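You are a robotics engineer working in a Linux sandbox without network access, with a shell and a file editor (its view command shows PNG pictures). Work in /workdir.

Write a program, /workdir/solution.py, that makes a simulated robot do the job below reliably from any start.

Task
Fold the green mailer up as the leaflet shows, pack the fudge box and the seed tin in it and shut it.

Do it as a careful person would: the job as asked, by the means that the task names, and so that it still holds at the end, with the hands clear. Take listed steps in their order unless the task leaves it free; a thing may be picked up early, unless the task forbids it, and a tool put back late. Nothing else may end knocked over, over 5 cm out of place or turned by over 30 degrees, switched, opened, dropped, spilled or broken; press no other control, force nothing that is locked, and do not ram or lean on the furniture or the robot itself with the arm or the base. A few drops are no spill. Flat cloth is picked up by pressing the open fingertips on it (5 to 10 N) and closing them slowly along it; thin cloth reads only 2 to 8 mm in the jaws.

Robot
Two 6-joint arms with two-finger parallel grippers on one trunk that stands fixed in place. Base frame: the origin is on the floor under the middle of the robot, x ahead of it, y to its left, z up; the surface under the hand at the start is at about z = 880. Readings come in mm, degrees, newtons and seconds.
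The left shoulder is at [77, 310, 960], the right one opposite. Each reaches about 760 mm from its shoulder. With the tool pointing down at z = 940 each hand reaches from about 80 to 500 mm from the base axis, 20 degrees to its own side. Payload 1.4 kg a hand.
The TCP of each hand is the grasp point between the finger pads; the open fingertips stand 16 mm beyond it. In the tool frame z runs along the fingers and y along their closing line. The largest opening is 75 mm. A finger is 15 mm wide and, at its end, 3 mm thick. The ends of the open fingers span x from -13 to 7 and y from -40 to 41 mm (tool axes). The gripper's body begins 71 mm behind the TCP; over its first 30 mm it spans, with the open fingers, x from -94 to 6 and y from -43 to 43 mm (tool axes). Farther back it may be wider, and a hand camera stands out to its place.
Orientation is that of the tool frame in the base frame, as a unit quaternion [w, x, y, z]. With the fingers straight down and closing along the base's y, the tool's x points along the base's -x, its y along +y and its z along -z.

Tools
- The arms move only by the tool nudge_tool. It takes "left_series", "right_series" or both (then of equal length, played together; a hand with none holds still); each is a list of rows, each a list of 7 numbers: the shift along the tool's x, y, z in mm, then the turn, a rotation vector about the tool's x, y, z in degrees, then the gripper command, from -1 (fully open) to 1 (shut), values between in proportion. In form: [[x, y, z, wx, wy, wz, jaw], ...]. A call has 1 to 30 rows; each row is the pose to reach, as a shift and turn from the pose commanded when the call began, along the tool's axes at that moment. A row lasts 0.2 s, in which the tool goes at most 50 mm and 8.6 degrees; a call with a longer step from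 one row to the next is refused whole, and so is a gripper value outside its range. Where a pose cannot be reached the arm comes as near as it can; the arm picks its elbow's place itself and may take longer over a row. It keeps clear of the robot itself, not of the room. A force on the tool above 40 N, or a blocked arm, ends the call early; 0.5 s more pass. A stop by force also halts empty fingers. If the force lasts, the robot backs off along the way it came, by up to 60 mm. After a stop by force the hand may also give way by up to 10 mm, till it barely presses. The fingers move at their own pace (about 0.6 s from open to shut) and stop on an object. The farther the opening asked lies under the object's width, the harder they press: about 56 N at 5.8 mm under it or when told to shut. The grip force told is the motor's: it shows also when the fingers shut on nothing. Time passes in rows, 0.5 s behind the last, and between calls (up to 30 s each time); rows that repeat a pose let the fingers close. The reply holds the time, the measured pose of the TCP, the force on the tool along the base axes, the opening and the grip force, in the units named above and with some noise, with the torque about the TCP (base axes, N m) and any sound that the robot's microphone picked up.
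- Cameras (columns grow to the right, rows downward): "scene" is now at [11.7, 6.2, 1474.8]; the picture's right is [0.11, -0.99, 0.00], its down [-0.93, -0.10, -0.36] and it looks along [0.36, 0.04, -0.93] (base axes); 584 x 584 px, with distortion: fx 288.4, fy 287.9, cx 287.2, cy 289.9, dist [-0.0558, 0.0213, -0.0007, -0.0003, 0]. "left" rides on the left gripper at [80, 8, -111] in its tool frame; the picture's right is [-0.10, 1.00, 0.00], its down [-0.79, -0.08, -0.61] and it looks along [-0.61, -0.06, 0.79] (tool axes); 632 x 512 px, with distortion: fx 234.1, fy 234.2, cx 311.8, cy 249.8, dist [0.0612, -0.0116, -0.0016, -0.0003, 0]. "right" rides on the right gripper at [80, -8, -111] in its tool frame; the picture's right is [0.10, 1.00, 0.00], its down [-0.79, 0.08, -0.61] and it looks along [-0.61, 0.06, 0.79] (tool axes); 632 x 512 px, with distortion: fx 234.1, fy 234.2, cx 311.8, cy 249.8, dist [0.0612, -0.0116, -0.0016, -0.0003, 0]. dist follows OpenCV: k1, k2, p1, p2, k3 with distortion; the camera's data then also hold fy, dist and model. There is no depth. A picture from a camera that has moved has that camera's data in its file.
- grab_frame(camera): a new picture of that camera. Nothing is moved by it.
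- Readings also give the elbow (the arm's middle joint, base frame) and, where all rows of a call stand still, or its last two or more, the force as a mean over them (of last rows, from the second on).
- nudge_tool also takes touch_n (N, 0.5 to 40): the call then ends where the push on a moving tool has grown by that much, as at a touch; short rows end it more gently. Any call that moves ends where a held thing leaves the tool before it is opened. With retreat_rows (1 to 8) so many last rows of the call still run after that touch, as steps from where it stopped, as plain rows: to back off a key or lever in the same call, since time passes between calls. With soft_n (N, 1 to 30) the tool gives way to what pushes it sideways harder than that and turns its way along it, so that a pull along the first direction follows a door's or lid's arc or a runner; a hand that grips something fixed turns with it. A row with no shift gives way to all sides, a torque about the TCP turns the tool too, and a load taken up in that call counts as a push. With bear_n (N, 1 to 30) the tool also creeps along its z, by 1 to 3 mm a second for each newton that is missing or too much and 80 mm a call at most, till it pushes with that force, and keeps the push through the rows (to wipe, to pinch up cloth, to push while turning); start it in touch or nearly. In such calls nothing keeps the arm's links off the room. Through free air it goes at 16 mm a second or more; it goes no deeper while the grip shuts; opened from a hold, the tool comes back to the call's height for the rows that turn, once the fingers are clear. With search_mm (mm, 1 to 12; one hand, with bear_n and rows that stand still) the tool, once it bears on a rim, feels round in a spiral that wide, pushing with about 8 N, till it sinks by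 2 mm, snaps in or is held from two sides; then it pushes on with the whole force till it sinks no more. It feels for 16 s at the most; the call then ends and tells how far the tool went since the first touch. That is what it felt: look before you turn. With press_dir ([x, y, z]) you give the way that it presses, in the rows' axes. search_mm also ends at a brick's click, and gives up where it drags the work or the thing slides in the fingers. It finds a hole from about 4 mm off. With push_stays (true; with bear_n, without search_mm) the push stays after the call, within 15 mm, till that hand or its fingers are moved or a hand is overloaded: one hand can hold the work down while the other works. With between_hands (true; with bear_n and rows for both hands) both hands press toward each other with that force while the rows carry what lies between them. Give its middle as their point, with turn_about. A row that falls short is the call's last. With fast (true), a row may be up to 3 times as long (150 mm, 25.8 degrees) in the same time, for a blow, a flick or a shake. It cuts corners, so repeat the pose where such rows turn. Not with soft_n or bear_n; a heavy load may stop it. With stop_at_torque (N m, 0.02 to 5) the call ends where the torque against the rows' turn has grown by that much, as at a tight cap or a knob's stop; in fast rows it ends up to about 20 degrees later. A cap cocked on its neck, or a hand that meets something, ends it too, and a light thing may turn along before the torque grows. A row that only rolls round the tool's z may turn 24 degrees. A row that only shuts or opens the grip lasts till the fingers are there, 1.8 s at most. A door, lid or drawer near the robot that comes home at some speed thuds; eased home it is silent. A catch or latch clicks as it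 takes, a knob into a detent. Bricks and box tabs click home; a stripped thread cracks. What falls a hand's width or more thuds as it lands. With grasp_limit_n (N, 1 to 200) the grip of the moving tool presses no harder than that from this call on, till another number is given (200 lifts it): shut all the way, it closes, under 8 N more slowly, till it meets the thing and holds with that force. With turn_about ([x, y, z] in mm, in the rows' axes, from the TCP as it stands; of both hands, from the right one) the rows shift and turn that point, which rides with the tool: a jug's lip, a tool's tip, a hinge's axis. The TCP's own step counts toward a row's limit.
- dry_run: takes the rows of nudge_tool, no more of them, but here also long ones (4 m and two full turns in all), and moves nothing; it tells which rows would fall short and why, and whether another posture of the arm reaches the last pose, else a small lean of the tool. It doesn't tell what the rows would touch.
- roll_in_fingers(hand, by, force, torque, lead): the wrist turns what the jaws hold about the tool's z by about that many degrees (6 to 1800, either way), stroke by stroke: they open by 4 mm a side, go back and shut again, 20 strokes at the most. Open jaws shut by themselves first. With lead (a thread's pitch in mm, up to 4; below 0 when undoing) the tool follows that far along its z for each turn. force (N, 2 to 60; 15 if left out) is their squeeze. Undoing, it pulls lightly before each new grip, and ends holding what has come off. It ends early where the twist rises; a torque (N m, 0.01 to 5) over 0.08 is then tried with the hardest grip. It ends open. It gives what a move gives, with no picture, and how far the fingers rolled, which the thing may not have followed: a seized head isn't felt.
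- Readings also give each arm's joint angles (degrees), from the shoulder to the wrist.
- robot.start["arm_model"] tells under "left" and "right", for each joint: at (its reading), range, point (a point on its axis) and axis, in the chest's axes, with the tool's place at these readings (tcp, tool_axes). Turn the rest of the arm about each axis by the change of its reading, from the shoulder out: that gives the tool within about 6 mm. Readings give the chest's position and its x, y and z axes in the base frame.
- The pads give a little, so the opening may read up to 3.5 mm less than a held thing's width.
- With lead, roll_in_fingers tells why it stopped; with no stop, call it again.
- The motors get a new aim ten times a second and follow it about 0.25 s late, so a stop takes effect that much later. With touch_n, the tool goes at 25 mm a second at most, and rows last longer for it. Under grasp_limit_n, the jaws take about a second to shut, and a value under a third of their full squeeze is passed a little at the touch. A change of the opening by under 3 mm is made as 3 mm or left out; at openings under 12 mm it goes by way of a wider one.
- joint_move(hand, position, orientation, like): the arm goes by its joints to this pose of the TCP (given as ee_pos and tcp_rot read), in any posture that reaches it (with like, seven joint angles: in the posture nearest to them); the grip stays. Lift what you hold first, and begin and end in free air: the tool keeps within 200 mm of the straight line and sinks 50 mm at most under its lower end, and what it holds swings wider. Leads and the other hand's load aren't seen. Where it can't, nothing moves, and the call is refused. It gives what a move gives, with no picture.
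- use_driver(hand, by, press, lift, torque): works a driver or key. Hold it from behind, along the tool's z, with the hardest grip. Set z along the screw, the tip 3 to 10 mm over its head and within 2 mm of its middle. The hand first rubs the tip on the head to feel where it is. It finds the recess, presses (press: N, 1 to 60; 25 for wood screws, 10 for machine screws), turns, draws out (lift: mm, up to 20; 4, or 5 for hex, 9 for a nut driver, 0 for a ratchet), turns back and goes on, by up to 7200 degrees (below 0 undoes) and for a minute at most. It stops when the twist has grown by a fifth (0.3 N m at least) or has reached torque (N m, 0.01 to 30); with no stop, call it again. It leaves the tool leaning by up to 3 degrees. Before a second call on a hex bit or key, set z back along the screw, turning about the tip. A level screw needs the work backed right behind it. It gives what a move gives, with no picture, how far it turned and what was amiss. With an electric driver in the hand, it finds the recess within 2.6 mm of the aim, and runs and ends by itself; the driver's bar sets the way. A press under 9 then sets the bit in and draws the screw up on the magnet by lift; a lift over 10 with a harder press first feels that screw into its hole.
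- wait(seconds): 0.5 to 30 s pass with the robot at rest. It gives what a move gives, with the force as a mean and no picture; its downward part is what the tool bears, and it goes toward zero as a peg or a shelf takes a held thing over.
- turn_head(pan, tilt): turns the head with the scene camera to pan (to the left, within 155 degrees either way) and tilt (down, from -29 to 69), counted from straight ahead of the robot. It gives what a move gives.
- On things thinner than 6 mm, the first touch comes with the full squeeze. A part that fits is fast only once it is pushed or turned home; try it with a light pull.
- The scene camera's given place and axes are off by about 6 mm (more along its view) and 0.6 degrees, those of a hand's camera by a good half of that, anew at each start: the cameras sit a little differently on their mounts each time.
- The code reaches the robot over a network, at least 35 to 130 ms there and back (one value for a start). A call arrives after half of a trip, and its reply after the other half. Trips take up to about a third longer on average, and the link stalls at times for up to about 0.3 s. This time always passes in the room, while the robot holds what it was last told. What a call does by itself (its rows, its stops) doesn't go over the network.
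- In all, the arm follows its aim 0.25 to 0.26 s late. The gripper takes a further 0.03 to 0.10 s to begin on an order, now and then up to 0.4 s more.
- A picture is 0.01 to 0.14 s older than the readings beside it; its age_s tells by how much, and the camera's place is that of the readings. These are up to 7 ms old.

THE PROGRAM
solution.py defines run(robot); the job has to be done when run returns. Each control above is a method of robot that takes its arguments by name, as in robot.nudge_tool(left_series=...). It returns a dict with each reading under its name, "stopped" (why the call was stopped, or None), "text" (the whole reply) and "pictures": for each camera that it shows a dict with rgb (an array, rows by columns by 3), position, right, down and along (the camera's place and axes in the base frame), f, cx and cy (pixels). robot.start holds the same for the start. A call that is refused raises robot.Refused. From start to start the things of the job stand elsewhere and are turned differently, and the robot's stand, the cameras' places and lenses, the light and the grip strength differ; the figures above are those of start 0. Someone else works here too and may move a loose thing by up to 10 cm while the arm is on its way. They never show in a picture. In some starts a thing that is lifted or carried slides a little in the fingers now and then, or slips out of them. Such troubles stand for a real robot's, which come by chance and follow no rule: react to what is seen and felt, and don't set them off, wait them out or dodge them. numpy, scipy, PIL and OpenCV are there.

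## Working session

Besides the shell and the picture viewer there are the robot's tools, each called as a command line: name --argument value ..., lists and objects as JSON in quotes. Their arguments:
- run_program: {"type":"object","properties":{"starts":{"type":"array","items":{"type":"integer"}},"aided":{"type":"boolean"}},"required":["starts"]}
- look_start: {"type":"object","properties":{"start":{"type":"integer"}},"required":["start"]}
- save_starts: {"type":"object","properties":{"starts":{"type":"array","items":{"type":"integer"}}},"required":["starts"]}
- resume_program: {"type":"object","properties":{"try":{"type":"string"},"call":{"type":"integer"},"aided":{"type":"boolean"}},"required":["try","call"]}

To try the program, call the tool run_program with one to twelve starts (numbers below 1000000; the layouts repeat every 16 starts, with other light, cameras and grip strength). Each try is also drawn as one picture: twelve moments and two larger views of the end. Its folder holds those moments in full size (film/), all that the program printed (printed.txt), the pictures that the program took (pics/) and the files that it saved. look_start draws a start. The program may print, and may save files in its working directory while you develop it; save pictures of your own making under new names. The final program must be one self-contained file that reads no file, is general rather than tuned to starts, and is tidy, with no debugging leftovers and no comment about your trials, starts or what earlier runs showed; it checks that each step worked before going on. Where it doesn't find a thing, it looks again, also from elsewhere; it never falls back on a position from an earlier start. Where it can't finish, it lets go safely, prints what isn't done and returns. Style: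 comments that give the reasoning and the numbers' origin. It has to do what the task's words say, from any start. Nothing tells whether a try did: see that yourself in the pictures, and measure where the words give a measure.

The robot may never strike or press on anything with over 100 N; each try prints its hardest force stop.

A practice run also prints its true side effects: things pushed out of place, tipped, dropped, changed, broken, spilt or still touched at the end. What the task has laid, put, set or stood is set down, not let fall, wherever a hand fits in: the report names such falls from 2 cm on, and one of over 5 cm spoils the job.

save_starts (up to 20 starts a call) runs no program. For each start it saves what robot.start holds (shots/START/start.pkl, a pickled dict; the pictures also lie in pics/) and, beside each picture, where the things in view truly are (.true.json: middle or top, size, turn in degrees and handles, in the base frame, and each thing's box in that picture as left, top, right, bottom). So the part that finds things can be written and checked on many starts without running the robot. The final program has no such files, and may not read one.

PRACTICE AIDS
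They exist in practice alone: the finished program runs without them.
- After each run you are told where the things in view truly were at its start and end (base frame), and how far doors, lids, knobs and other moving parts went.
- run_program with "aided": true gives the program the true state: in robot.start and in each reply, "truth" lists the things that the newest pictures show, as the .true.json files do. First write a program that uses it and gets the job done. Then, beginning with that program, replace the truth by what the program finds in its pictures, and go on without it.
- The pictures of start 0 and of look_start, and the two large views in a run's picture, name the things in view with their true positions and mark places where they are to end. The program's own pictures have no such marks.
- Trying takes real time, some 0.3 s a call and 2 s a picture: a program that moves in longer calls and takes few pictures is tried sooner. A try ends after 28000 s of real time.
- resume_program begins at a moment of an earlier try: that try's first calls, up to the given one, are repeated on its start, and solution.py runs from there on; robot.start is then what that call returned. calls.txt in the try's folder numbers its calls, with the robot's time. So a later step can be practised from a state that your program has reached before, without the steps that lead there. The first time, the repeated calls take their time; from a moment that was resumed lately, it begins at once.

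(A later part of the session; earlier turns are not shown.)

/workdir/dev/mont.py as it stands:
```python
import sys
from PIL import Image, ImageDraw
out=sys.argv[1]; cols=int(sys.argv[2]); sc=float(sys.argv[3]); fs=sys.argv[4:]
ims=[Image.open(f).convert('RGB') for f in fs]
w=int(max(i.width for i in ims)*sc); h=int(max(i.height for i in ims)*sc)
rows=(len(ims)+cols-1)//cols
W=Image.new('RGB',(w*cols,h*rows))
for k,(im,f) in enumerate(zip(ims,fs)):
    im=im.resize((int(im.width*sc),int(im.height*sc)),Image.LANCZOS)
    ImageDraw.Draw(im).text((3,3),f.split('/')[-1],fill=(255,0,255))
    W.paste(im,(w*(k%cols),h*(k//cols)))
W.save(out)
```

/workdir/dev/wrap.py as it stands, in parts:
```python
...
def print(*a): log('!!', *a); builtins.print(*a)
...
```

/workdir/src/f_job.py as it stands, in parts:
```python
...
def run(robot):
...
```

run_program --starts '[304,305,306,307,308,309,310,311]'

```text
start 304: the program ran to its end; ended at 522 s after 341 calls; force stops 0; side effects: none; picture: runs/095_start304/film.png
truly, at the start (base frame, mm): green mailer middle [352.0, 92.0, 741.0], turned -76.0 degrees; fudge box middle [465.0, -228.0, 759.0], turned 94.0 degrees; green mailer inside top [356.0, 93.0, 743.0], turned -76.0 degrees; seed tin middle [565.0, -226.0, 758.0], turned 87.0 degrees; coffee bean beaker middle [390.0, -600.0, 920.0], turned 90.0 degrees; sponge middle [535.0, -505.0, 896.0]; green mailer front wall middle [257.0, 67.0, 741.0], turned to 0.0 degrees (shut 90.0, open 0.0); green mailer left outer wall middle [317.0, 229.0, 741.0], turned to 0.0 degrees (shut 90.0, open 0.0); green mailer left front ear middle [224.0, 198.0, 741.0], turned to -0.0 degrees (shut 90.0, open 0.0); green mailer back wall middle [448.0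, 117.0, 741.0], turned to -0.0 degrees (shut 90.0, open 0.0); green mailer left wall top middle [308.0, 263.0, 741.0], turned to 0.0 degrees (shut 90.0, open 0.0); green mailer right outer wall middle [388.0, -44.0, 741.0], turned to 0.0 degrees (shut 90.0, open 0.0); green mailer right front ear middle [291.0, -63.0, 741.0], turned to -0.0 degrees (shut 90.0, open 0.0); green mailer left back ear middle [413.0, 247.0, 741.0], turned to 0.0 degrees (shut 90.0, open 0.0); green mailer left inner wall middle [299.0, 298.0, 741.0], turned to 0.0 degrees (shut 90.0, open 0.0); green mailer right wall top middle [397.0, -79.0, 741.0], turned to 0.0 degrees (shut 90.0, open 0.0)
truly, at the end (base frame, mm): green mailer middle [382.0, 55.0, 741.0], turned -97.0 degrees; green mailer left wall top middle [394.0, 159.0, 807.0], turned to 80.6 degrees (shut 90.0, open 0.0); green mailer right wall top middle [369.0, -50.0, 807.0], turned to 81.5 degrees (shut 90.0, open 0.0); green mailer left outer wall middle [395.0, 162.0, 774.0], turned to 89.7 degrees (shut 90.0, open 0.0); green mailer left inner wall middle [394.0, 155.0, 776.0], turned to 98.7 degrees (shut 90.0, open 0.0); green mailer right outer wall middle [369.0, -53.0, 774.0], turned to 89.6 degrees (shut 90.0, open 0.0); green mailer right inner wall middle [369.0, -46.0, 775.0], turned to 97.8 degrees (shut 90.0, open 0.0); green mailer right lid wing middle [370.0, -36.0, 780.0], turned to 103.2 degrees (shut 90.0, open 0.0); gift board middle [515.0, -227.0, 744.0], turned 91.0 degrees; green mailer lid middle [382.0, 55.0, 804.0], turned to 90.9 degrees (shut 90.0, open 0.0); green mailer front wall middle [315.0, 63.0, 774.0], turned to 89.2 degrees (shut 90.0, open 0.0); green mailer tuck flap middle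 [318.0, 62.0, 773.0], turned to 88.7 degrees (shut 90.0, open 0.0); green mailer back wall middle [447.0, 47.0, 774.0], turned to 91.2 degrees (shut 90.0, open 0.0); sponge middle [535.0, -505.0, 896.0]; coffee bean beaker middle [390.0, -600.0, 920.0], turned 90.0 degrees
truly, parts that move: green mailer front wall turns from 90 (shut) to 0 (open) degrees: 0 at the start, 0 to 155.4 on the way, 89.2 at the end; green mailer left outer wall turns from 90 (shut) to 0 (open) degrees: 0 at the start, -0.1 to 90.4 on the way, 89.7 at the end; green mailer left front ear turns from 90 (shut) to 0 (open) degrees: -0 at the start, -59.5 to 172 on the way, 89.6 at the end; green mailer back wall turns from 90 (shut) to 0 (open) degrees: -0 at the start, -0 to 91.2 on the way, 91.2 at the end; green mailer left wall top turns from 90 (shut) to 0 (open) degrees: 0 at the start, 0 to 98.5 on the way, 80.6 at the end; green mailer right outer wall turns from 90 (shut) to 0 (open) degrees: 0 at the start, 0 to 91.1 on the way, 89.6 at the end; green mailer right front ear turns from 90 (shut) to 0 (open) degrees: -0 at the start, -59.5 to 156.2 on the way, 89.6 at the end; green mailer left back ear turns from 90 (shut) to 0 (open) degrees: 0 at the start, -1.3 to 157.2 on the way, 89.6 at the end

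start 305: the program ran to its end; ended at 515 s after 353 calls; force stops 0; side effects: none; picture: runs/095_start305/film.png
truly, at the start (base frame, mm): green mailer middle [369.0, 151.0, 741.0], turned -92.0 degrees; fudge box middle [481.0, -165.0, 759.0], turned -50.0 degrees; green mailer inside top [373.0, 151.0, 743.0], turned -92.0 degrees; seed tin middle [401.0, -225.0, 758.0], turned -57.0 degrees; coffee bean beaker middle [390.0, -600.0, 920.0], turned 90.0 degrees; sponge middle [535.0, -505.0, 896.0]; green mailer front wall middle [270.0, 154.0, 741.0], turned to 0.0 degrees (shut 90.0, open 0.0); green mailer right front ear middle [268.0, 19.0, 741.0], turned to -0.0 degrees (shut 90.0, open 0.0); green mailer right outer wall middle [365.0, 11.0, 741.0], turned to 0.0 degrees (shut 90.0, open 0.0); green mailer right wall top middle [364.0, -25.0, 741.0], turned to 0.0 degrees (shut 90.0, open 0.0); green mailer back wall middle [468.0, 149.0, 741.0], turned to -0.0 degrees (shut 90.0, open 0.0); green mailer right back ear middle [463.0, 14.0, 741.0], turned to 0.0 degrees (shut 90.0, open 0.0); green mailer right inner wall middle [363.0, -61.0, 741.0], turned to 0.0 degrees (shut 90.0, open 0.0); green mailer left front ear middle [275.0, 289.0, 741.0], turned to -0.0 degrees (shut 90.0, open 0.0); green mailer left outer wall middle [373.0, 292.0, 741.0], turned to 0.0 degrees (shut 90.0, open 0.0); green mailer left wall top middle [374.0, 328.0, 741.0], turned to 0.0 degrees (shut 90.0, open 0.0)
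truly, at the end (base frame, mm): green mailer middle [378.0, 54.0, 741.0], turned -95.0 degrees; green mailer left wall top middle [387.0, 159.0, 807.0], turned to 79.9 degrees (shut 90.0, open 0.0); green mailer right wall top middle [370.0, -50.0, 807.0], turned to 81.7 degrees (shut 90.0, open 0.0); green mailer left outer wall middle [387.0, 163.0, 774.0], turned to 89.7 degrees (shut 90.0, open 0.0); green mailer left inner wall middle [386.0, 155.0, 776.0], turned to 99.4 degrees (shut 90.0, open 0.0); gift board middle [441.0, -195.0, 744.0], turned -53.0 degrees; green mailer right outer wall middle [369.0, -54.0, 774.0], turned to 89.6 degrees (shut 90.0, open 0.0); green mailer right inner wall middle [370.0, -47.0, 775.0], turned to 97.6 degrees (shut 90.0, open 0.0); green mailer right lid wing middle [370.0, -37.0, 780.0], turned to 103.2 degrees (shut 90.0, open 0.0); green mailer lid middle [378.0, 54.0, 804.0], turned to 90.9 degrees (shut 90.0, open 0.0); green mailer front wall middle [311.0, 60.0, 774.0], turned to 89.2 degrees (shut 90.0, open 0.0); green mailer tuck flap middle [314.0, 59.0, 773.0], turned to 88.7 degrees (shut 90.0, open 0.0); green mailer back wall middle [444.0, 49.0, 774.0], turned to 91.2 degrees (shut 90.0, open 0.0); sponge middle [535.0, -505.0, 896.0]; coffee bean beaker middle [390.0, -600.0, 920.0], turned 90.0 degrees
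truly, parts that move: green mailer front wall turns from 90 (shut) to 0 (open) degrees: 0 at the start, 0 to 150.3 on the way, 89.2 at the end; green mailer right front ear turns from 90 (shut) to 0 (open) degrees: -0 at the start, -41.5 to 155.9 on the way, 89.6 at the end; green mailer right outer wall turns from 90 (shut) to 0 (open) degrees: 0 at the start, 0 to 90.4 on the way, 89.6 at the end; green mailer right wall top turns from 90 (shut) to 0 (open) degrees: 0 at the start, -0.6 to 99.2 on the way, 81.7 at the end; green mailer back wall turns from 90 (shut) to 0 (open) degrees: -0 at the start, -0 to 91.2 on the way, 91.2 at the end; green mailer right back ear turns from 90 (shut) to 0 (open) degrees: 0 at the start, -1.8 to 160.4 on the way, 89.6 at the end; green mailer right inner wall turns from 90 (shut) to 0 (open) degrees: 0 at the start, 0 to 110.4 on the way, 97.6 at the end; green mailer left front ear turns from 90 (shut) to 0 (open) degrees: -0 at the start, -41.5 to 172 on the way, 89.6 at the end

start 306: the program ran to its end; ended at 528 s after 360 calls; force stops 0; side effects: none; picture: runs/095_start306/film.png
truly, at the start (base frame, mm): green mailer middle [428.0, 110.0, 741.0], turned -31.0 degrees; fudge box middle [400.0, -291.0, 759.0], turned 65.0 degrees; green mailer inside top [430.0, 114.0, 743.0], turned -31.0 degrees; seed tin middle [488.0, -338.0, 758.0], turned 58.0 degrees; gift board middle [444.0, -314.0, 744.0], turned 62.0 degrees; green mailer left lid wing middle [427.0, 342.0, 741.0], turned to 0.0 degrees (shut 90.0, open 0.0); green mailer left back ear middle [364.0, 264.0, 741.0], turned to 0.0 degrees (shut 90.0, open 0.0); green mailer left inner wall middle [247.0, 221.0, 741.0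], turned to 0.0 degrees (shut 90.0, open 0.0); green mailer left wall top middle [277.0, 203.0, 741.0], turned to 0.0 degrees (shut 90.0, open 0.0); green mailer left outer wall middle [307.0, 184.0, 741.0], turned to 0.0 degrees (shut 90.0, open 0.0); green mailer right front ear middle [492.0, -43.0, 741.0], turned to -0.0 degrees (shut 90.0, open 0.0); green mailer front wall middle [376.0, 26.0, 741.0], turned to 0.0 degrees (shut 90.0, open 0.0); green mailer lid middle [530.0, 278.0, 741.0], turned to 0.0 degrees (shut 90.0, open 0.0); green mailer tuck flap middle [579.0, 358.0, 741.0], turned to -0.0 degrees (shut 90.0, open 0.0); green mailer back wall middle [479.0, 195.0, 741.0], turned to -0.0 degrees (shut 90.0, open 0.0); green mailer left front ear middle [262.0, 97.0, 741.0], turned to -0.0 degrees (shut 90.0, open 0.0)
truly, at the end (base frame, mm): green mailer middle [377.0, 57.0, 741.0], turned -95.0 degrees; green mailer left wall top middle [386.0, 162.0, 807.0], turned to 80.8 degrees (shut 90.0, open 0.0); green mailer right wall top middle [368.0, -48.0, 807.0], turned to 81.9 degrees (shut 90.0, open 0.0); green mailer left outer wall middle [386.0, 165.0, 774.0], turned to 89.6 degrees (shut 90.0, open 0.0); green mailer left inner wall middle [385.0, 158.0, 776.0], turned to 98.5 degrees (shut 90.0, open 0.0); green mailer right outer wall middle [368.0, -51.0, 774.0], turned to 89.6 degrees (shut 90.0, open 0.0); green mailer right inner wall middle [369.0, -44.0, 775.0], turned to 97.4 degrees (shut 90.0, open 0.0); green mailer right lid wing middle [369.0, -34.0, 780.0], turned to 103.2 degrees (shut 90.0, open 0.0); green mailer lid middle [377.0, 57.0, 804.0], turned to 90.9 degrees (shut 90.0, open 0.0); gift board middle [444.0,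 -314.0, 744.0], turned 62.0 degrees; green mailer front wall middle [310.0, 63.0, 774.0], turned to 89.2 degrees (shut 90.0, open 0.0); green mailer tuck flap middle [313.0, 62.0, 773.0], turned to 88.8 degrees (shut 90.0, open 0.0); green mailer back wall middle [443.0, 52.0, 774.0], turned to 91.2 degrees (shut 90.0, open 0.0)
truly, parts that move: green mailer left lid wing turns from 90 (shut) to 0 (open) degrees: 0 at the start, -25.6 to 172 on the way, 99.5 at the end; green mailer left back ear turns from 90 (shut) to 0 (open) degrees: 0 at the start, -1.3 to 157.5 on the way, 89.6 at the end; green mailer left inner wall turns from 90 (shut) to 0 (open) degrees: 0 at the start, 0 to 108.1 on the way, 98.5 at the end; green mailer left wall top turns from 90 (shut) to 0 (open) degrees: 0 at the start, 0 to 98.3 on the way, 80.8 at the end; green mailer left outer wall turns from 90 (shut) to 0 (open) degrees: 0 at the start, 0 to 90.4 on the way, 89.6 at the end; green mailer right front ear turns from 90 (shut) to 0 (open) degrees: -0 at the start, -46 to 155.1 on the way, 89.6 at the end; green mailer front wall turns from 90 (shut) to 0 (open) degrees: 0 at the start, 0 to 152.4 on the way, 89.2 at the end; green mailer lid turns from 90 (shut) to 0 (open) degrees: 0 at the start, -7.9 to 90.9 on the way, 90.9 at the end
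pack the seed tin: a finger has come down on the seed tin

start 307: the program ran to its end; ended at 559 s after 373 calls; force stops 0; side effects: none; picture: runs/095_start307/film.png
truly, at the start (base frame, mm): green mailer middle [331.0, 84.0, 741.0], turned -59.0 degrees; fudge box middle [416.0, -285.0, 759.0], turned 120.0 degrees; green mailer inside top [335.0, 86.0, 743.0], turned -59.0 degrees; seed tin middle [505.0, -240.0, 758.0], turned 113.0 degrees; coffee bean beaker middle [340.0, -650.0, 920.0], turned 90.0 degrees; green mailer front wall middle [247.0, 33.0, 741.0], turned to 0.0 degrees (shut 90.0, open 0.0); green mailer left front ear middle [178.0, 149.0, 741.0], turned to -0.0 degrees (shut 90.0, open 0.0); green mailer left outer wall middle [258.0, 204.0, 741.0], turned to 0.0 degrees (shut 90.0, open 0.0); green mailer back wall middle [416.0, 135.0, 741.0], turned to -0.0 degrees (shut 90.0, open 0.0); green mailer right front ear middle [318.0, -82.0, 741.0], turned to -0.0 degrees (shut 90.0, open 0.0); green mailer left wall top middle [240.0, 235.0, 741.0], turned to 0.0 degrees (shut 90.0, open 0.0); green mailer right outer wall middle [404.0, -37.0, 741.0], turned to 0.0 degrees (shut 90.0, open 0.0); sponge middle [485.0, -555.0, 896.0]; green mailer left back ear middle [345.0, 250.0, 741.0], turned to 0.0 degrees (shut 90.0, open 0.0); green mailer left inner wall middle [221.0, 265.0, 741.0], turned to 0.0 degrees (shut 90.0, open 0.0); green mailer right wall top middle [423.0, -67.0, 741.0], turned to 0.0 degrees (shut 90.0, open 0.0)
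truly, at the end (base frame, mm): green mailer middle [381.0, 54.0, 741.0], turned -94.0 degrees; green mailer left wall top middle [389.0, 159.0, 807.0], turned to 81.1 degrees (shut 90.0, open 0.0); green mailer right wall top middle [373.0, -51.0, 807.0], turned to 81.3 degrees (shut 90.0, open 0.0); green mailer left outer wall middle [389.0, 162.0, 774.0], turned to 89.6 degrees (shut 90.0, open 0.0); green mailer left inner wall middle [389.0, 155.0, 776.0], turned to 98.2 degrees (shut 90.0, open 0.0); green mailer right outer wall middle [373.0, -54.0, 774.0], turned to 89.6 degrees (shut 90.0, open 0.0); green mailer right inner wall middle [373.0, -47.0, 776.0], turned to 98.0 degrees (shut 90.0, open 0.0); green mailer right lid wing middle [374.0, -37.0, 780.0], turned to 103.2 degrees (shut 90.0, open 0.0); gift board middle [460.0, -263.0, 744.0], turned 117.0 degrees; green mailer lid middle [381.0, 54.0, 804.0], turned to 91.1 degrees (shut 90.0, open 0.0); green mailer front wall middle [314.0, 59.0, 774.0], turned to 89.4 degrees (shut 90.0, open 0.0); green mailer tuck flap middle [317.0, 59.0, 773.0], turned to 88.6 degrees (shut 90.0, open 0.0); green mailer back wall middle [447.0, 49.0, 774.0], turned to 91.0 degrees (shut 90.0, open 0.0); sponge middle [485.0, -555.0, 896.0]; green mailer leaflet middle [762.0, 158.0, 873.0], turned -96.0 degrees
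truly, parts that move: green mailer front wall turns from 90 (shut) to 0 (open) degrees: 0 at the start, 0 to 156.1 on the way, 89.4 at the end; green mailer left front ear turns from 90 (shut) to 0 (open) degrees: -0 at the start, -61.9 to 170.8 on the way, 89.6 at the end; green mailer left outer wall turns from 90 (shut) to 0 (open) degrees: 0 at the start, 0 to 90.4 on the way, 89.6 at the end; green mailer back wall turns from 90 (shut) to 0 (open) degrees: -0 at the start, -0 to 91.2 on the way, 91 at the end; green mailer right front ear turns from 90 (shut) to 0 (open) degrees: -0 at the start, -61.9 to 156.8 on the way, 89.6 at the end; green mailer left wall top turns from 90 (shut) to 0 (open) degrees: 0 at the start, -0.1 to 99.1 on the way, 81.1 at the end; green mailer right outer wall turns from 90 (shut) to 0 (open) degrees: 0 at the start, 0 to 90.4 on the way, 89.6 at the end; green mailer left back ear turns from 90 (shut) to 0 (open) degrees: 0 at the start, -1.2 to 157.9 on the way, 89.6 at the end
raise the front wall: the blank lay too near and had to be slid out first

start 308: the program ran to its end; ended at 527 s after 346 calls; force stops 0; side effects: none; picture: runs/095_start308/film.png
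truly, at the start (base frame, mm): green mailer middle [484.0, 166.0, 741.0], turned -62.0 degrees; fudge box middle [507.0, -293.0, 759.0], turned 24.0 degrees; green mailer inside top [487.0, 168.0, 743.0], turned -62.0 degrees; seed tin middle [543.0, -386.0, 758.0], turned 17.0 degrees; green mailer front wall middle [397.0, 120.0, 741.0], turned to 0.0 degrees (shut 90.0, open 0.0); green mailer left front ear middle [335.0, 239.0, 741.0], turned to -0.0 degrees (shut 90.0, open 0.0); coffee bean beaker middle [440.0, -700.0, 920.0], turned 90.0 degrees; green mailer left outer wall middle [418.0, 290.0, 741.0], turned to 0.0 degrees (shut 90.0, open 0.0); green mailer left wall top middle [401.0, 322.0, 741.0], turned to 0.0 degrees (shut 90.0, open 0.0); green mailer right front ear middle [460.0, 1.0, 741.0], turned to -0.0 degrees (shut 90.0, open 0.0); green mailer left inner wall middle [385.0, 353.0, 741.0], turned to 0.0 degrees (shut 90.0, open 0.0); green mailer right outer wall middle [550.0, 41.0, 741.0], turned to 0.0 degrees (shut 90.0, open 0.0); green mailer back wall middle [572.0, 212.0, 741.0], turned to -0.0 degrees (shut 90.0, open 0.0); green mailer left back ear middle [507.0, 331.0, 741.0], turned to 0.0 degrees (shut 90.0, open 0.0); sponge middle [585.0, -605.0, 896.0]; green mailer right wall top middle [566.0, 9.0, 741.0], turned to 0.0 degrees (shut 90.0, open 0.0)
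truly, at the end (base frame, mm): green mailer middle [371.0, 50.0, 741.0], turned -95.0 degrees; green mailer left wall top middle [381.0, 155.0, 807.0], turned to 80.8 degrees (shut 90.0, open 0.0); green mailer right wall top middle [362.0, -55.0, 807.0], turned to 80.9 degrees (shut 90.0, open 0.0); green mailer left outer wall middle [381.0, 158.0, 774.0], turned to 89.6 degrees (shut 90.0, open 0.0); green mailer left inner wall middle [381.0, 151.0, 776.0], turned to 98.5 degrees (shut 90.0, open 0.0); green mailer right outer wall middle [361.0, -58.0, 774.0], turned to 89.6 degrees (shut 90.0, open 0.0); green mailer right inner wall middle [362.0, -51.0, 776.0], turned to 98.3 degrees (shut 90.0, open 0.0); green mailer right lid wing middle [363.0, -41.0, 780.0], turned to 103.2 degrees (shut 90.0, open 0.0); green mailer lid middle [372.0, 50.0, 804.0], turned to 90.9 degrees (shut 90.0, open 0.0); green mailer front wall middle [305.0, 56.0, 774.0], turned to 89.2 degrees (shut 90.0, open 0.0); green mailer tuck flap middle [308.0, 56.0, 773.0], turned to 88.8 degrees (shut 90.0, open 0.0); green mailer back wall middle [437.0, 44.0, 774.0], turned to 91.2 degrees (shut 90.0, open 0.0); gift board middle [525.0, -340.0, 744.0], turned 21.0 degrees
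truly, parts that move: green mailer front wall turns from 90 (shut) to 0 (open) degrees: 0 at the start, 0 to 153.2 on the way, 89.2 at the end; green mailer left front ear turns from 90 (shut) to 0 (open) degrees: -0 at the start, -51.9 to 172 on the way, 89.6 at the end; green mailer left outer wall turns from 90 (shut) to 0 (open) degrees: 0 at the start, 0 to 90.4 on the way, 89.6 at the end; green mailer left wall top turns from 90 (shut) to 0 (open) degrees: 0 at the start, 0 to 99 on the way, 80.8 at the end; green mailer right front ear turns from 90 (shut) to 0 (open) degrees: -0 at the start, -51.9 to 156.2 on the way, 89.6 at the end; green mailer left inner wall turns from 90 (shut) to 0 (open) degrees: 0 at the start, 0 to 108.4 on the way, 98.5 at the end; green mailer right outer wall turns from 90 (shut) to 0 (open) degrees: 0 at the start, 0 to 91 on the way, 89.6 at the end; green mailer back wall turns from 90 (shut) to 0 (open) degrees: -0 at the start, -0 to 91.2 on the way, 91.2 at the end

start 309: the program ran to its end; ended at 513 s after 357 calls; force stops 0; side effects: none; picture: runs/095_start309/film.png
truly, at the start (base frame, mm): green mailer middle [310.0, 138.0, 741.0], turned -79.0 degrees; fudge box middle [301.0, -295.0, 759.0], turned 153.0 degrees; green mailer inside top [314.0, 138.0, 743.0], turned -79.0 degrees; seed tin middle [350.0, -208.0, 758.0], turned 146.0 degrees; green mailer back wall middle [407.0, 157.0, 741.0], turned to -0.0 degrees (shut 90.0, open 0.0); green mailer front wall middle [213.0, 118.0, 741.0], turned to 0.0 degrees (shut 90.0, open 0.0); green mailer right outer wall middle [338.0, -1.0, 741.0], turned to 0.0 degrees (shut 90.0, open 0.0); green mailer right back ear middle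 [433.0, 25.0, 741.0], turned to 0.0 degrees (shut 90.0, open 0.0); green mailer right front ear middle [241.0, -14.0, 741.0], turned to -0.0 degrees (shut 90.0, open 0.0); green mailer right wall top middle [345.0, -36.0, 741.0], turned to 0.0 degrees (shut 90.0, open 0.0); green mailer left outer wall middle [282.0, 276.0, 741.0], turned to 0.0 degrees (shut 90.0, open 0.0); green mailer left back ear middle [379.0, 289.0, 741.0], turned to 0.0 degrees (shut 90.0, open 0.0); green mailer right inner wall middle [352.0, -70.0, 741.0], turned to 0.0 degrees (shut 90.0, open 0.0); green mailer left front ear middle [187.0, 250.0, 741.0], turned to -0.0 degrees (shut 90.0, open 0.0); green mailer lid middle [503.0, 177.0, 741.0], turned to 0.0 degrees (shut 90.0, open 0.0); gift board middle [325.0, -252.0, 744.0], turned 150.0 degrees
truly, at the end (base frame, mm): green mailer middle [377.0, 53.0, 741.0], turned -94.0 degrees; green mailer left wall top middle [385.0, 158.0, 807.0], turned to 81.5 degrees (shut 90.0, open 0.0); green mailer right wall top middle [369.0, -52.0, 807.0], turned to 81.6 degrees (shut 90.0, open 0.0); green mailer left outer wall middle [385.0, 161.0, 774.0], turned to 89.6 degrees (shut 90.0, open 0.0); green mailer right outer wall middle [369.0, -55.0, 774.0], turned to 89.6 degrees (shut 90.0, open 0.0); green mailer left inner wall middle [384.0, 154.0, 775.0], turned to 97.8 degrees (shut 90.0, open 0.0); green mailer right inner wall middle [369.0, -48.0, 775.0], turned to 97.7 degrees (shut 90.0, open 0.0); green mailer right lid wing middle [370.0, -38.0, 780.0], turned to 103.2 degrees (shut 90.0, open 0.0); gift board middle [325.0, -252.0, 744.0], turned 150.0 degrees; green mailer lid middle [377.0, 53.0, 804.0], turned to 90.9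 degrees (shut 90.0, open 0.0); green mailer front wall middle [310.0, 58.0, 774.0], turned to 89.2 degrees (shut 90.0, open 0.0); green mailer tuck flap middle [313.0, 58.0, 773.0], turned to 88.7 degrees (shut 90.0, open 0.0); green mailer back wall middle [443.0, 48.0, 774.0], turned to 91.2 degrees (shut 90.0, open 0.0); sponge middle [535.0, -555.0, 896.0]; green mailer leaflet middle [832.0, -27.0, 873.0], turned -81.0 degrees
truly, parts that move: green mailer back wall turns from 90 (shut) to 0 (open) degrees: -0 at the start, -0 to 91.2 on the way, 91.2 at the end; green mailer front wall turns from 90 (shut) to 0 (open) degrees: 0 at the start, 0 to 155.5 on the way, 89.2 at the end; green mailer right outer wall turns from 90 (shut) to 0 (open) degrees: 0 at the start, 0 to 90.8 on the way, 89.6 at the end; green mailer right back ear turns from 90 (shut) to 0 (open) degrees: 0 at the start, -1.3 to 162.2 on the way, 89.6 at the end; green mailer right front ear turns from 90 (shut) to 0 (open) degrees: -0 at the start, -59.8 to 161.6 on the way, 89.6 at the end; green mailer right wall top turns from 90 (shut) to 0 (open) degrees: 0 at the start, -0.5 to 99.2 on the way, 81.6 at the end; green mailer left outer wall turns from 90 (shut) to 0 (open) degrees: 0 at the start, 0 to 90.4 on the way, 89.6 at the end; green mailer left back ear turns from 90 (shut) to 0 (open) degrees: 0 at the start, -1 to 160.1 on the way, 89.6 at the end

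start 310: the program ran to its end; ended at 520 s after 358 calls; force stops 0; side effects: none; picture: runs/095_start310/film.png
truly, at the start (base frame, mm): green mailer middle [430.0, 118.0, 741.0], turned -112.0 degrees; fudge box middle [493.0, -296.0, 759.0], turned -76.0 degrees; green mailer inside top [434.0, 117.0, 743.0], turned -112.0 degrees; seed tin middle [395.0, -315.0, 758.0], turned -83.0 degrees; green mailer right front ear middle [288.0, 31.0, 741.0], turned to -0.0 degrees (shut 90.0, open 0.0); green mailer front wall middle [339.0, 156.0, 741.0], turned to 0.0 degrees (shut 90.0, open 0.0); green mailer right outer wall middle [376.0, -12.0, 741.0], turned to 0.0 degrees (shut 90.0, open 0.0); green mailer right wall top middle [363.0, -45.0, 741.0], turned to 0.0 degrees (shut 90.0, open 0.0); green mailer right inner wall middle [349.0, -78.0, 741.0], turned to 0.0 degrees (shut 90.0, open 0.0); green mailer right back ear middle [469.0, -44.0, 741.0], turned to 0.0 degrees (shut 90.0, open 0.0); gift board middle [444.0, -305.0, 744.0], turned -79.0 degrees; green mailer back wall middle [522.0, 80.0, 741.0], turned to -0.0 degrees (shut 90.0, open 0.0); green mailer left front ear middle [391.0, 280.0, 741.0], turned to -0.0 degrees (shut 90.0, open 0.0); green mailer left outer wall middle [484.0, 249.0, 741.0], turned to 0.0 degrees (shut 90.0, open 0.0); green mailer left wall top middle [498.0, 282.0, 741.0], turned to 0.0 degrees (shut 90.0, open 0.0); green mailer left back ear middle [572.0, 206.0, 741.0], turned to 0.0 degrees (shut 90.0, open 0.0)
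truly, at the end (base frame, mm): green mailer middle [380.0, 51.0, 741.0], turned -97.0 degrees; green mailer left wall top middle [392.0, 156.0, 807.0], turned to 81.3 degrees (shut 90.0, open 0.0); green mailer right wall top middle [368.0, -53.0, 807.0], turned to 81.9 degrees (shut 90.0, open 0.0); green mailer left outer wall middle [392.0, 159.0, 774.0], turned to 89.6 degrees (shut 90.0, open 0.0); green mailer left inner wall middle [391.0, 152.0, 776.0], turned to 98.0 degrees (shut 90.0, open 0.0); green mailer right outer wall middle [367.0, -56.0, 774.0], turned to 89.6 degrees (shut 90.0, open 0.0); green mailer right inner wall middle [368.0, -49.0, 775.0], turned to 97.4 degrees (shut 90.0, open 0.0); green mailer right lid wing middle [369.0, -39.0, 780.0], turned to 103.2 degrees (shut 90.0, open 0.0); gift board middle [444.0, -306.0, 744.0], turned -79.0 degrees; green mailer lid middle [380.0, 51.0, 804.0], turned to 90.9 degrees (shut 90.0, open 0.0); green mailer front wall middle [313.0, 59.0, 774.0], turned to 89.2 degrees (shut 90.0, open 0.0); green mailer tuck flap middle [316.0, 59.0, 773.0], turned to 88.8 degrees (shut 90.0, open 0.0); green mailer back wall middle [445.0, 44.0, 774.0], turned to 91.2 degrees (shut 90.0, open 0.0)
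truly, parts that move: green mailer right front ear turns from 90 (shut) to 0 (open) degrees: -0 at the start, -49.8 to 157.6 on the way, 89.6 at the end; green mailer front wall turns from 90 (shut) to 0 (open) degrees: 0 at the start, 0 to 152.5 on the way, 89.2 at the end; green mailer right outer wall turns from 90 (shut) to 0 (open) degrees: 0 at the start, -0.1 to 91 on the way, 89.6 at the end; green mailer right wall top turns from 90 (shut) to 0 (open) degrees: 0 at the start, -0.6 to 99.3 on the way, 81.9 at the end; green mailer right inner wall turns from 90 (shut) to 0 (open) degrees: 0 at the start, 0 to 108 on the way, 97.4 at the end; green mailer right back ear turns from 90 (shut) to 0 (open) degrees: 0 at the start, -1.5 to 162.1 on the way, 89.6 at the end; green mailer back wall turns from 90 (shut) to 0 (open) degrees: -0 at the start, -0 to 91.2 on the way, 91.2 at the end; green mailer left front ear turns from 90 (shut) to 0 (open) degrees: -0 at the start, -44 to 171.9 on the way, 89.6 at the end
pack the seed tin: a finger has come down on the seed tin

start 311: the program ran to its end; ended at 503 s after 342 calls; force stops 0; side effects: none; picture: runs/095_start311/film.png
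truly, at the start (base frame, mm): green mailer middle [334.0, 149.0, 741.0], turned -77.0 degrees; fudge box middle [591.0, -39.0, 759.0], turned 18.0 degrees; green mailer inside top [338.0, 150.0, 743.0], turned -77.0 degrees; seed tin middle [616.0, -136.0, 758.0], turned 11.0 degrees; green mailer front wall middle [238.0, 127.0, 741.0], turned to 0.0 degrees (shut 90.0, open 0.0); green mailer left front ear middle [208.0, 258.0, 741.0], turned to -0.0 degrees (shut 90.0, open 0.0); green mailer left outer wall middle [302.0, 286.0, 741.0], turned to 0.0 degrees (shut 90.0, open 0.0); green mailer back wall middle [431.0, 172.0, 741.0], turned to -0.0 degrees (shut 90.0, open 0.0); green mailer right front ear middle [270.0, -4.0, 741.0], turned to -0.0 degrees (shut 90.0, open 0.0); green mailer right outer wall middle [367.0, 12.0, 741.0], turned to 0.0 degrees (shut 90.0, open 0.0); green mailer left wall top middle [294.0, 321.0, 741.0], turned to 0.0 degrees (shut 90.0, open 0.0); green mailer left back ear middle [398.0, 303.0, 741.0], turned to 0.0 degrees (shut 90.0, open 0.0); green mailer right wall top middle [375.0, -23.0, 741.0], turned to 0.0 degrees (shut 90.0, open 0.0); green mailer left inner wall middle [286.0, 356.0, 741.0], turned to 0.0 degrees (shut 90.0, open 0.0); green mailer right back ear middle [460.0, 40.0, 741.0], turned to 0.0 degrees (shut 90.0, open 0.0); green mailer right inner wall middle [383.0, -57.0, 741.0], turned to 0.0 degrees (shut 90.0, open 0.0)
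truly, at the end (base frame, mm): green mailer middle [377.0, 65.0, 741.0], turned -97.0 degrees; green mailer left wall top middle [389.0, 169.0, 807.0], turned to 81.3 degrees (shut 90.0, open 0.0); green mailer right wall top middle [365.0, -40.0, 807.0], turned to 81.6 degrees (shut 90.0, open 0.0); green mailer right outer wall middle [364.0, -43.0, 774.0], turned to 89.6 degrees (shut 90.0, open 0.0); green mailer left outer wall middle [389.0, 173.0, 774.0], turned to 89.6 degrees (shut 90.0, open 0.0); green mailer right inner wall middle [365.0, -36.0, 775.0], turned to 97.7 degrees (shut 90.0, open 0.0); green mailer left inner wall middle [389.0, 166.0, 776.0], turned to 98.0 degrees (shut 90.0, open 0.0); green mailer right lid wing middle [366.0, -26.0, 780.0], turned to 103.2 degrees (shut 90.0, open 0.0); green mailer lid middle [377.0, 65.0, 804.0], turned to 90.9 degrees (shut 90.0, open 0.0); green mailer front wall middle [310.0, 73.0, 774.0], turned to 89.2 degrees (shut 90.0, open 0.0); green mailer tuck flap middle [313.0, 72.0, 773.0], turned to 88.7 degrees (shut 90.0, open 0.0); green mailer back wall middle [442.0, 57.0, 774.0], turned to 91.1 degrees (shut 90.0, open 0.0); gift board middle [603.0, -88.0, 744.0], turned 15.0 degrees
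truly, parts that move: green mailer front wall turns from 90 (shut) to 0 (open) degrees: 0 at the start, 0 to 154.7 on the way, 89.2 at the end; green mailer left front ear turns from 90 (shut) to 0 (open) degrees: -0 at the start, -57.2 to 172 on the way, 89.6 at the end; green mailer left outer wall turns from 90 (shut) to 0 (open) degrees: 0 at the start, 0 to 90.4 on the way, 89.6 at the end; green mailer back wall turns from 90 (shut) to 0 (open) degrees: -0 at the start, -0 to 91.2 on the way, 91.1 at the end; green mailer right front ear turns from 90 (shut) to 0 (open) degrees: -0 at the start, -57.2 to 163.9 on the way, 89.6 at the end; green mailer right outer wall turns from 90 (shut) to 0 (open) degrees: 0 at the start, -0.1 to 90.5 on the way, 89.6 at the end; green mailer left wall top turns from 90 (shut) to 0 (open) degrees: 0 at the start, 0 to 99 on the way, 81.3 at the end; green mailer left back ear turns from 90 (shut) to 0 (open) degrees: 0 at the start, -1 to 155 on the way, 89.6 at the end
```

```bash
cd /workdir/dev; export OMP_NUM_THREADS=1; cat chk.py; python3 chk.py 095; ls ../runs/095_start306/pics | grep png | tr '\n' ' ' | cut -c1500-; echo; ls ../runs/095_start310/pics | grep png | tr '\n' ' ' | cut -c1500-
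```

```text
"""chk.py run: for each start, the scene picture after packing and the last one"""
import sys,glob,os
from PIL import Image, ImageDraw
ds=sorted(glob.glob(f'/workdir/runs/{sys.argv[1]}_*'),key=lambda d:int(d.split('start')[1])); W=250
im=Image.new('RGB',(W*6,2*190*((len(ds)+5)//6)))
for k,d in enumerate(ds):
    fs=sorted(glob.glob(d+'/pics/*.png')); names=[os.path.basename(f)[4:-4] for f in fs]
    lone=[fs[i] for i in range(1,len(fs)-1) if names[i]=='scene' and names[i+1]!='left']
    last=[f for f in fs if 'scene' in f][-1]
    for j,f in enumerate((lone[-1] if lone else last,last)):
        p=Image.open(f).convert('RGB').crop((170,190,420,380)); ImageDraw.Draw(p).text((3,3),d.split('start')[1],fill='white'); im.paste(p,(W*(k%6),190*(2*(k//6)+j)))
im.save('/tmp/v.png')
t.png 302_scene.png 303_left.png 304_right.png 310_scene.png 311_left.png 312_right.png 313_scene.png 316_scene.png 317_left.png 318_right.png 324_scene.png 325_left.png 326_right.png 328_scene.png 329_left.png 330_right.png 333_scene.png 334_left.png 335_right.png 341_scene.png 342_left.png 343_right.png 365_scene.png 366_left.png 367_right.png 370_scene.png 371_left.png 372_right.png 384_scene.png 385_left.png 386_right.png 

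t.png 299_scene.png 300_left.png 301_right.png 307_scene.png 308_left.png 309_right.png 310_scene.png 313_scene.png 314_left.png 315_right.png 321_scene.png 322_left.png 323_right.png 325_scene.png 326_left.png 327_right.png 330_scene.png 331_left.png 332_right.png 338_scene.png 339_left.png 340_right.png 362_scene.png 363_left.png 364_right.png 367_scene.png 368_left.png 369_right.png 381_scene.png 382_left.png 383_right.png 
```

View /tmp/v.png

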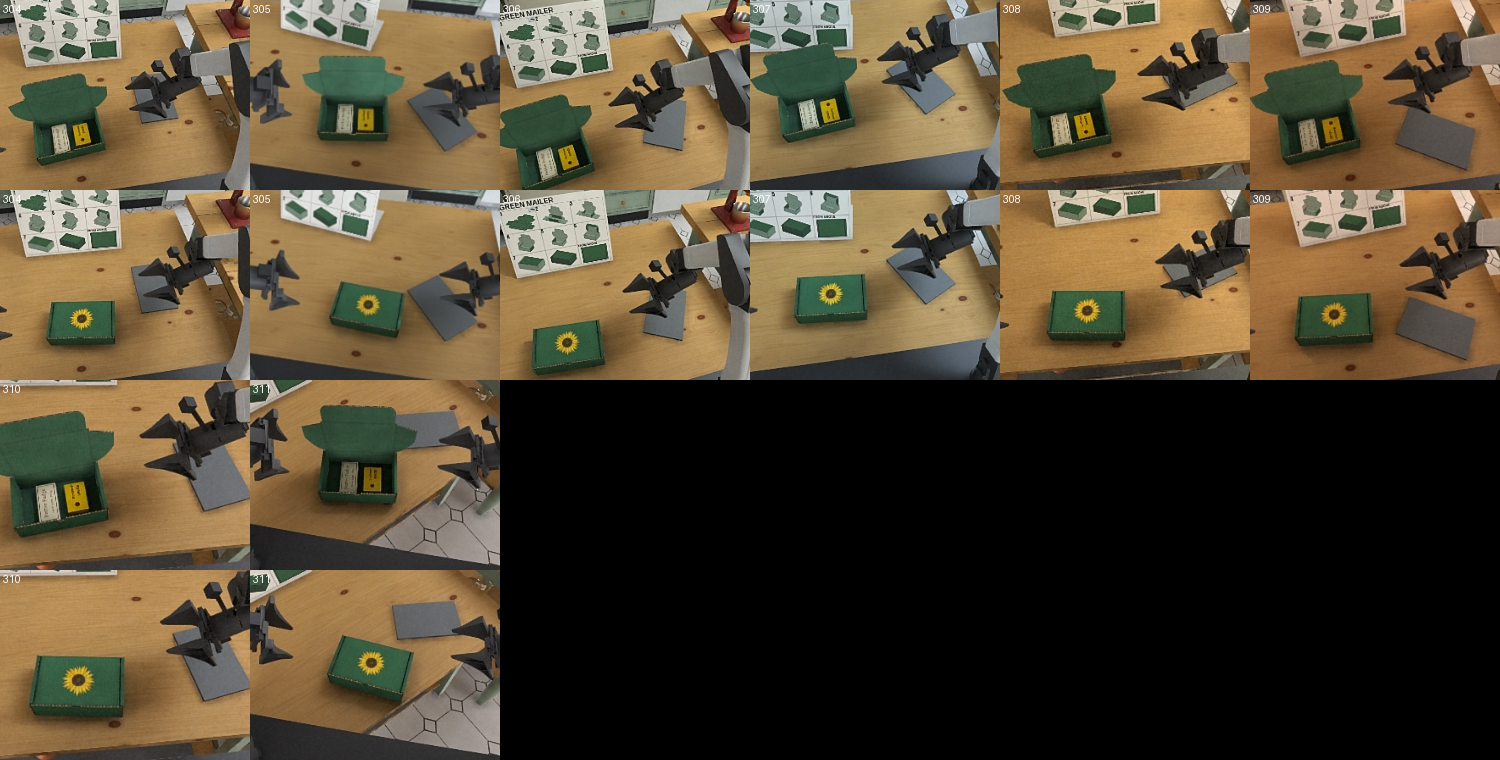

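```bash
cd /workdir/runs; for r in 095_start306 095_start310; do ls $r/pics | grep png | tr '\n' ' ' | grep -oE "2[6-9][0-9]_[a-z]+" | tr '\n' ' '; echo; done; python3 - <<'EOF'
import glob,os,subprocess
out=[]
for r in ('095_start306','095_start310'):
    fs=sorted(glob.glob(f'/workdir/runs/{r}/pics/*.png')); n=[os.path.basename(f)[4:-4] for f in fs]
    lone=[fs[i] for i in range(20,len(fs)) if n[i]=='right' and n[i-1]!='left']
    print(lone); out+=lone[-3:]
subprocess.run(['python3','/workdir/dev/mont.py','/tmp/v.png','3','0.8']+out)
EOF
```

```text
261_right 267_scene 268_left 269_right 275_scene 276_left 277_right 278_scene 279_scene 281_right 289_scene 290_left 291_right 292_scene 294_right 296_right 
264_scene 265_left 266_right 272_scene 273_left 274_right 275_scene 276_scene 278_right 286_scene 287_left 288_right 289_scene 291_right 293_right 299_scene 
['/workdir/runs/095_start306/pics/261_right.png', '/workdir/runs/095_start306/pics/281_right.png', '/workdir/runs/095_start306/pics/294_right.png', '/workdir/runs/095_start306/pics/296_right.png']
['/workdir/runs/095_start310/pics/258_right.png', '/workdir/runs/095_start310/pics/278_right.png', '/workdir/runs/095_start310/pics/291_right.png', '/workdir/runs/095_start310/pics/293_right.png']
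```

View /tmp/v.png

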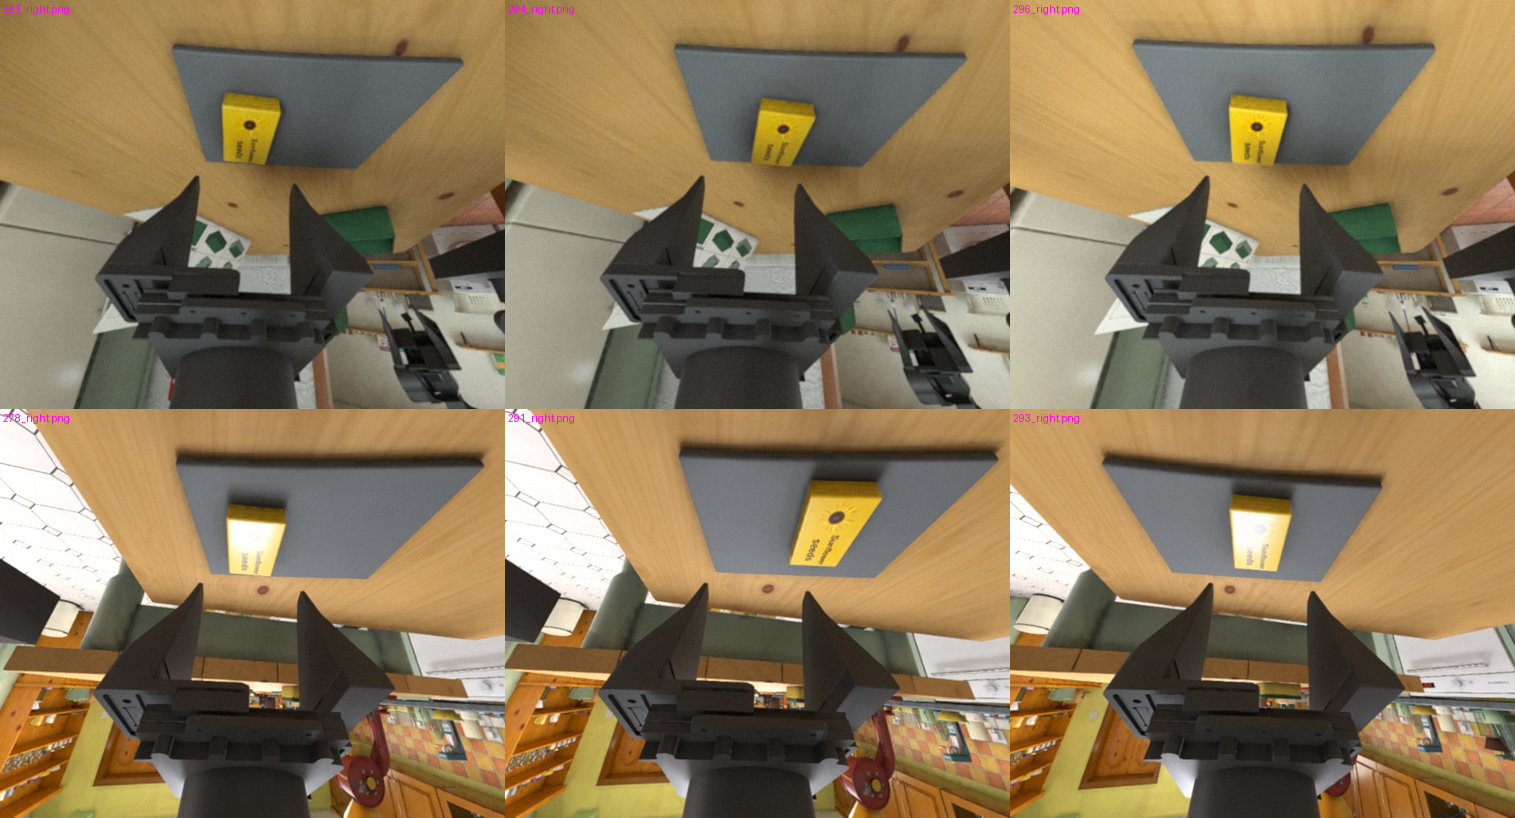

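```bash
cd /workdir/dev; for r in 081_start112 081_start68; do ./L $r 8 8 170 | sed -E 's/ (L|R)(F|B)E=[0-9\/]+//g; s/ (L|R)(OW|WT|IW)=[0-9\/]+//g' | head -9; done; grep -n "GOODS =" -A3 ../src/d_vision.py; echo; for r in 090_start12[0-8] ; do :; done; for r in $(ls ../runs | grep -E '^(081|090)'); do grep -hE "pack:16[01][0-9]" ../runs/$r/log.txt | grep -E "w7[45]" | sed -E 's/.*(d\[[^]]*\] F\[[^]]*\]).*/\1/' | tr '\n' ' '; echo; done
```

```text
== 8 pack the seed tin from call 248 t=399
[253 408] pack:1606 r[347 147 28] d[2 1 -15] F[6 2 17] w74.4
!! pack the seed tin: the seed tin is not in the hand
[254 414] pack:1608 r[347 146 15] d[2 2 -2] F[-1 -6 2] w0.0/24
[255 414]  l[-161 -39 203] d[1 1 1] F[0 -1 0] w75.1 r[347 147 15] d[2 2 -2] F[-1 -5 2] w0.0/24
[256 416] release:911 l[-193 -51 258] d[1 0 1] F[2 -2 -2] w75.1
[257 418] release:911 r[348 148 17] d[1 0 1] F[-1 -5 0] w38.1
   look 262 stand_back moved[-0.7 -0.3 -0.1] err[-0.3  0.3  0.4]
[269 430] pack:1606 r[295 101 14] d[1 0 -1] F[1 0 2] w75.1
== 8 pack the seed tin from call 256 t=393
[261 401] pack:1606 r[499 106 23] d[1 -1 -10] F[1 -5 17] w74.9
!! pack the seed tin: the seed tin is not in the hand
[262 407] pack:1608 r[499 106 14] d[1 -1 -1] F[1 3 0] w0.0/5
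[263 407]  l[-163 -36 203] d[0 -1 1] F[1 -3 -2] w74.9 r[499 106 13] d[2 0 0] F[0 2 1] w0.0/5
[264 409] release:911 l[-163 -35 208] d[0 -2 1] F[0 1 -2] w74.9
[265 411] release:911 r[505 80 70] d[0 -3 1] F[2 5 -2] w38.2
   look 270 stand_back moved[-1.3 -0.   0.1] err[1.7 1.7 0. ]
[277 422] pack:1606 r[449 106 15] d[0 1 -2] F[0 -2 2] w74.9
240:GOODS = {'fudge box': np.array([105, 50, 20]), 'seed tin': np.array([80, 52, 19])}
241-BOARD = 9  # height of the board that the goods lie on
242-MIDDLE = level(430, -50, 0, 0)  # the middle of what the hands reach on the table
243-SQUARE = np.array([(1, 1), (-1, 1), (-1, -1), (1, -1)])

d[0 0 -1] F[0 0 2] d[2 1 -15] F[6 2 17] d[1 0 -1] F[1 0 2] 
d[1 1 -3] F[1 0 2] d[0 1 -1] F[0 -1 2] 
d[2 0 0] F[1 0 1] d[1 0 0] F[0 0 1] 
d[-1 0 -2] F[0 1 2] d[0 -2 -2] F[0 0 2] 
d[1 1 -1] F[1 -1 2] d[1 0 -2] F[0 0 2] 

d[0 1 -1] F[0 -2 1] d[1 -2 -2] F[0 0 2] 
d[1 0 -2] F[-1 -1 3] d[0 1 -3] F[0 -1 2] 
d[1 2 0] F[0 0 2] d[0 0 -1] F[1 0 3] 
d[1 1 0] F[-1 1 1] d[1 0 -1] F[0 0 1] 
d[0 0 -1] F[0 1 0] d[0 1 -1] F[0 0 1] d[0 0 0] F[-2 0 -1] d[-1 0 -1] F[0 0 1] 
d[1 0 -1] F[0 0 2] d[1 -1 -10] F[1 -5 17] d[0 1 -2] F[0 -2 2] 
d[0 0 -1] F[1 1 2] d[-1 -1 -1] F[1 0 1] d[0 0 -1] F[1 1 2] 
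d[0 1 0] F[0 -4 1] d[-1 1 -2] F[-1 1 2] 

d[0 1 0] F[1 -3 2] d[0 1 -2] F[-1 -1 2] 
d[1 -1 -3] F[1 0 1] d[1 0 -2] F[0 -1 2] 
d[-1 1 -2] F[0 -1 2] d[0 -1 0] F[0 0 1] 
d[1 0 -1] F[0 1 0] d[0 0 -2] F[1 0 2] 
d[0 0 -1] F[-1 -1 1] d[0 0 -3] F[1 0 1] 
d[0 0 -1] F[1 0 1] d[1 0 -1] F[0 -1 1] 
d[-1 -1 -1] F[0 -1 2] d[-1 -1 -1] F[0 -3 1] 
d[1 0 -1] F[0 2 0] d[0 0 -2] F[0 0 1] 
d[0 0 -2] F[0 0 2] d[0 0 -2] F[0 1 2] 
```

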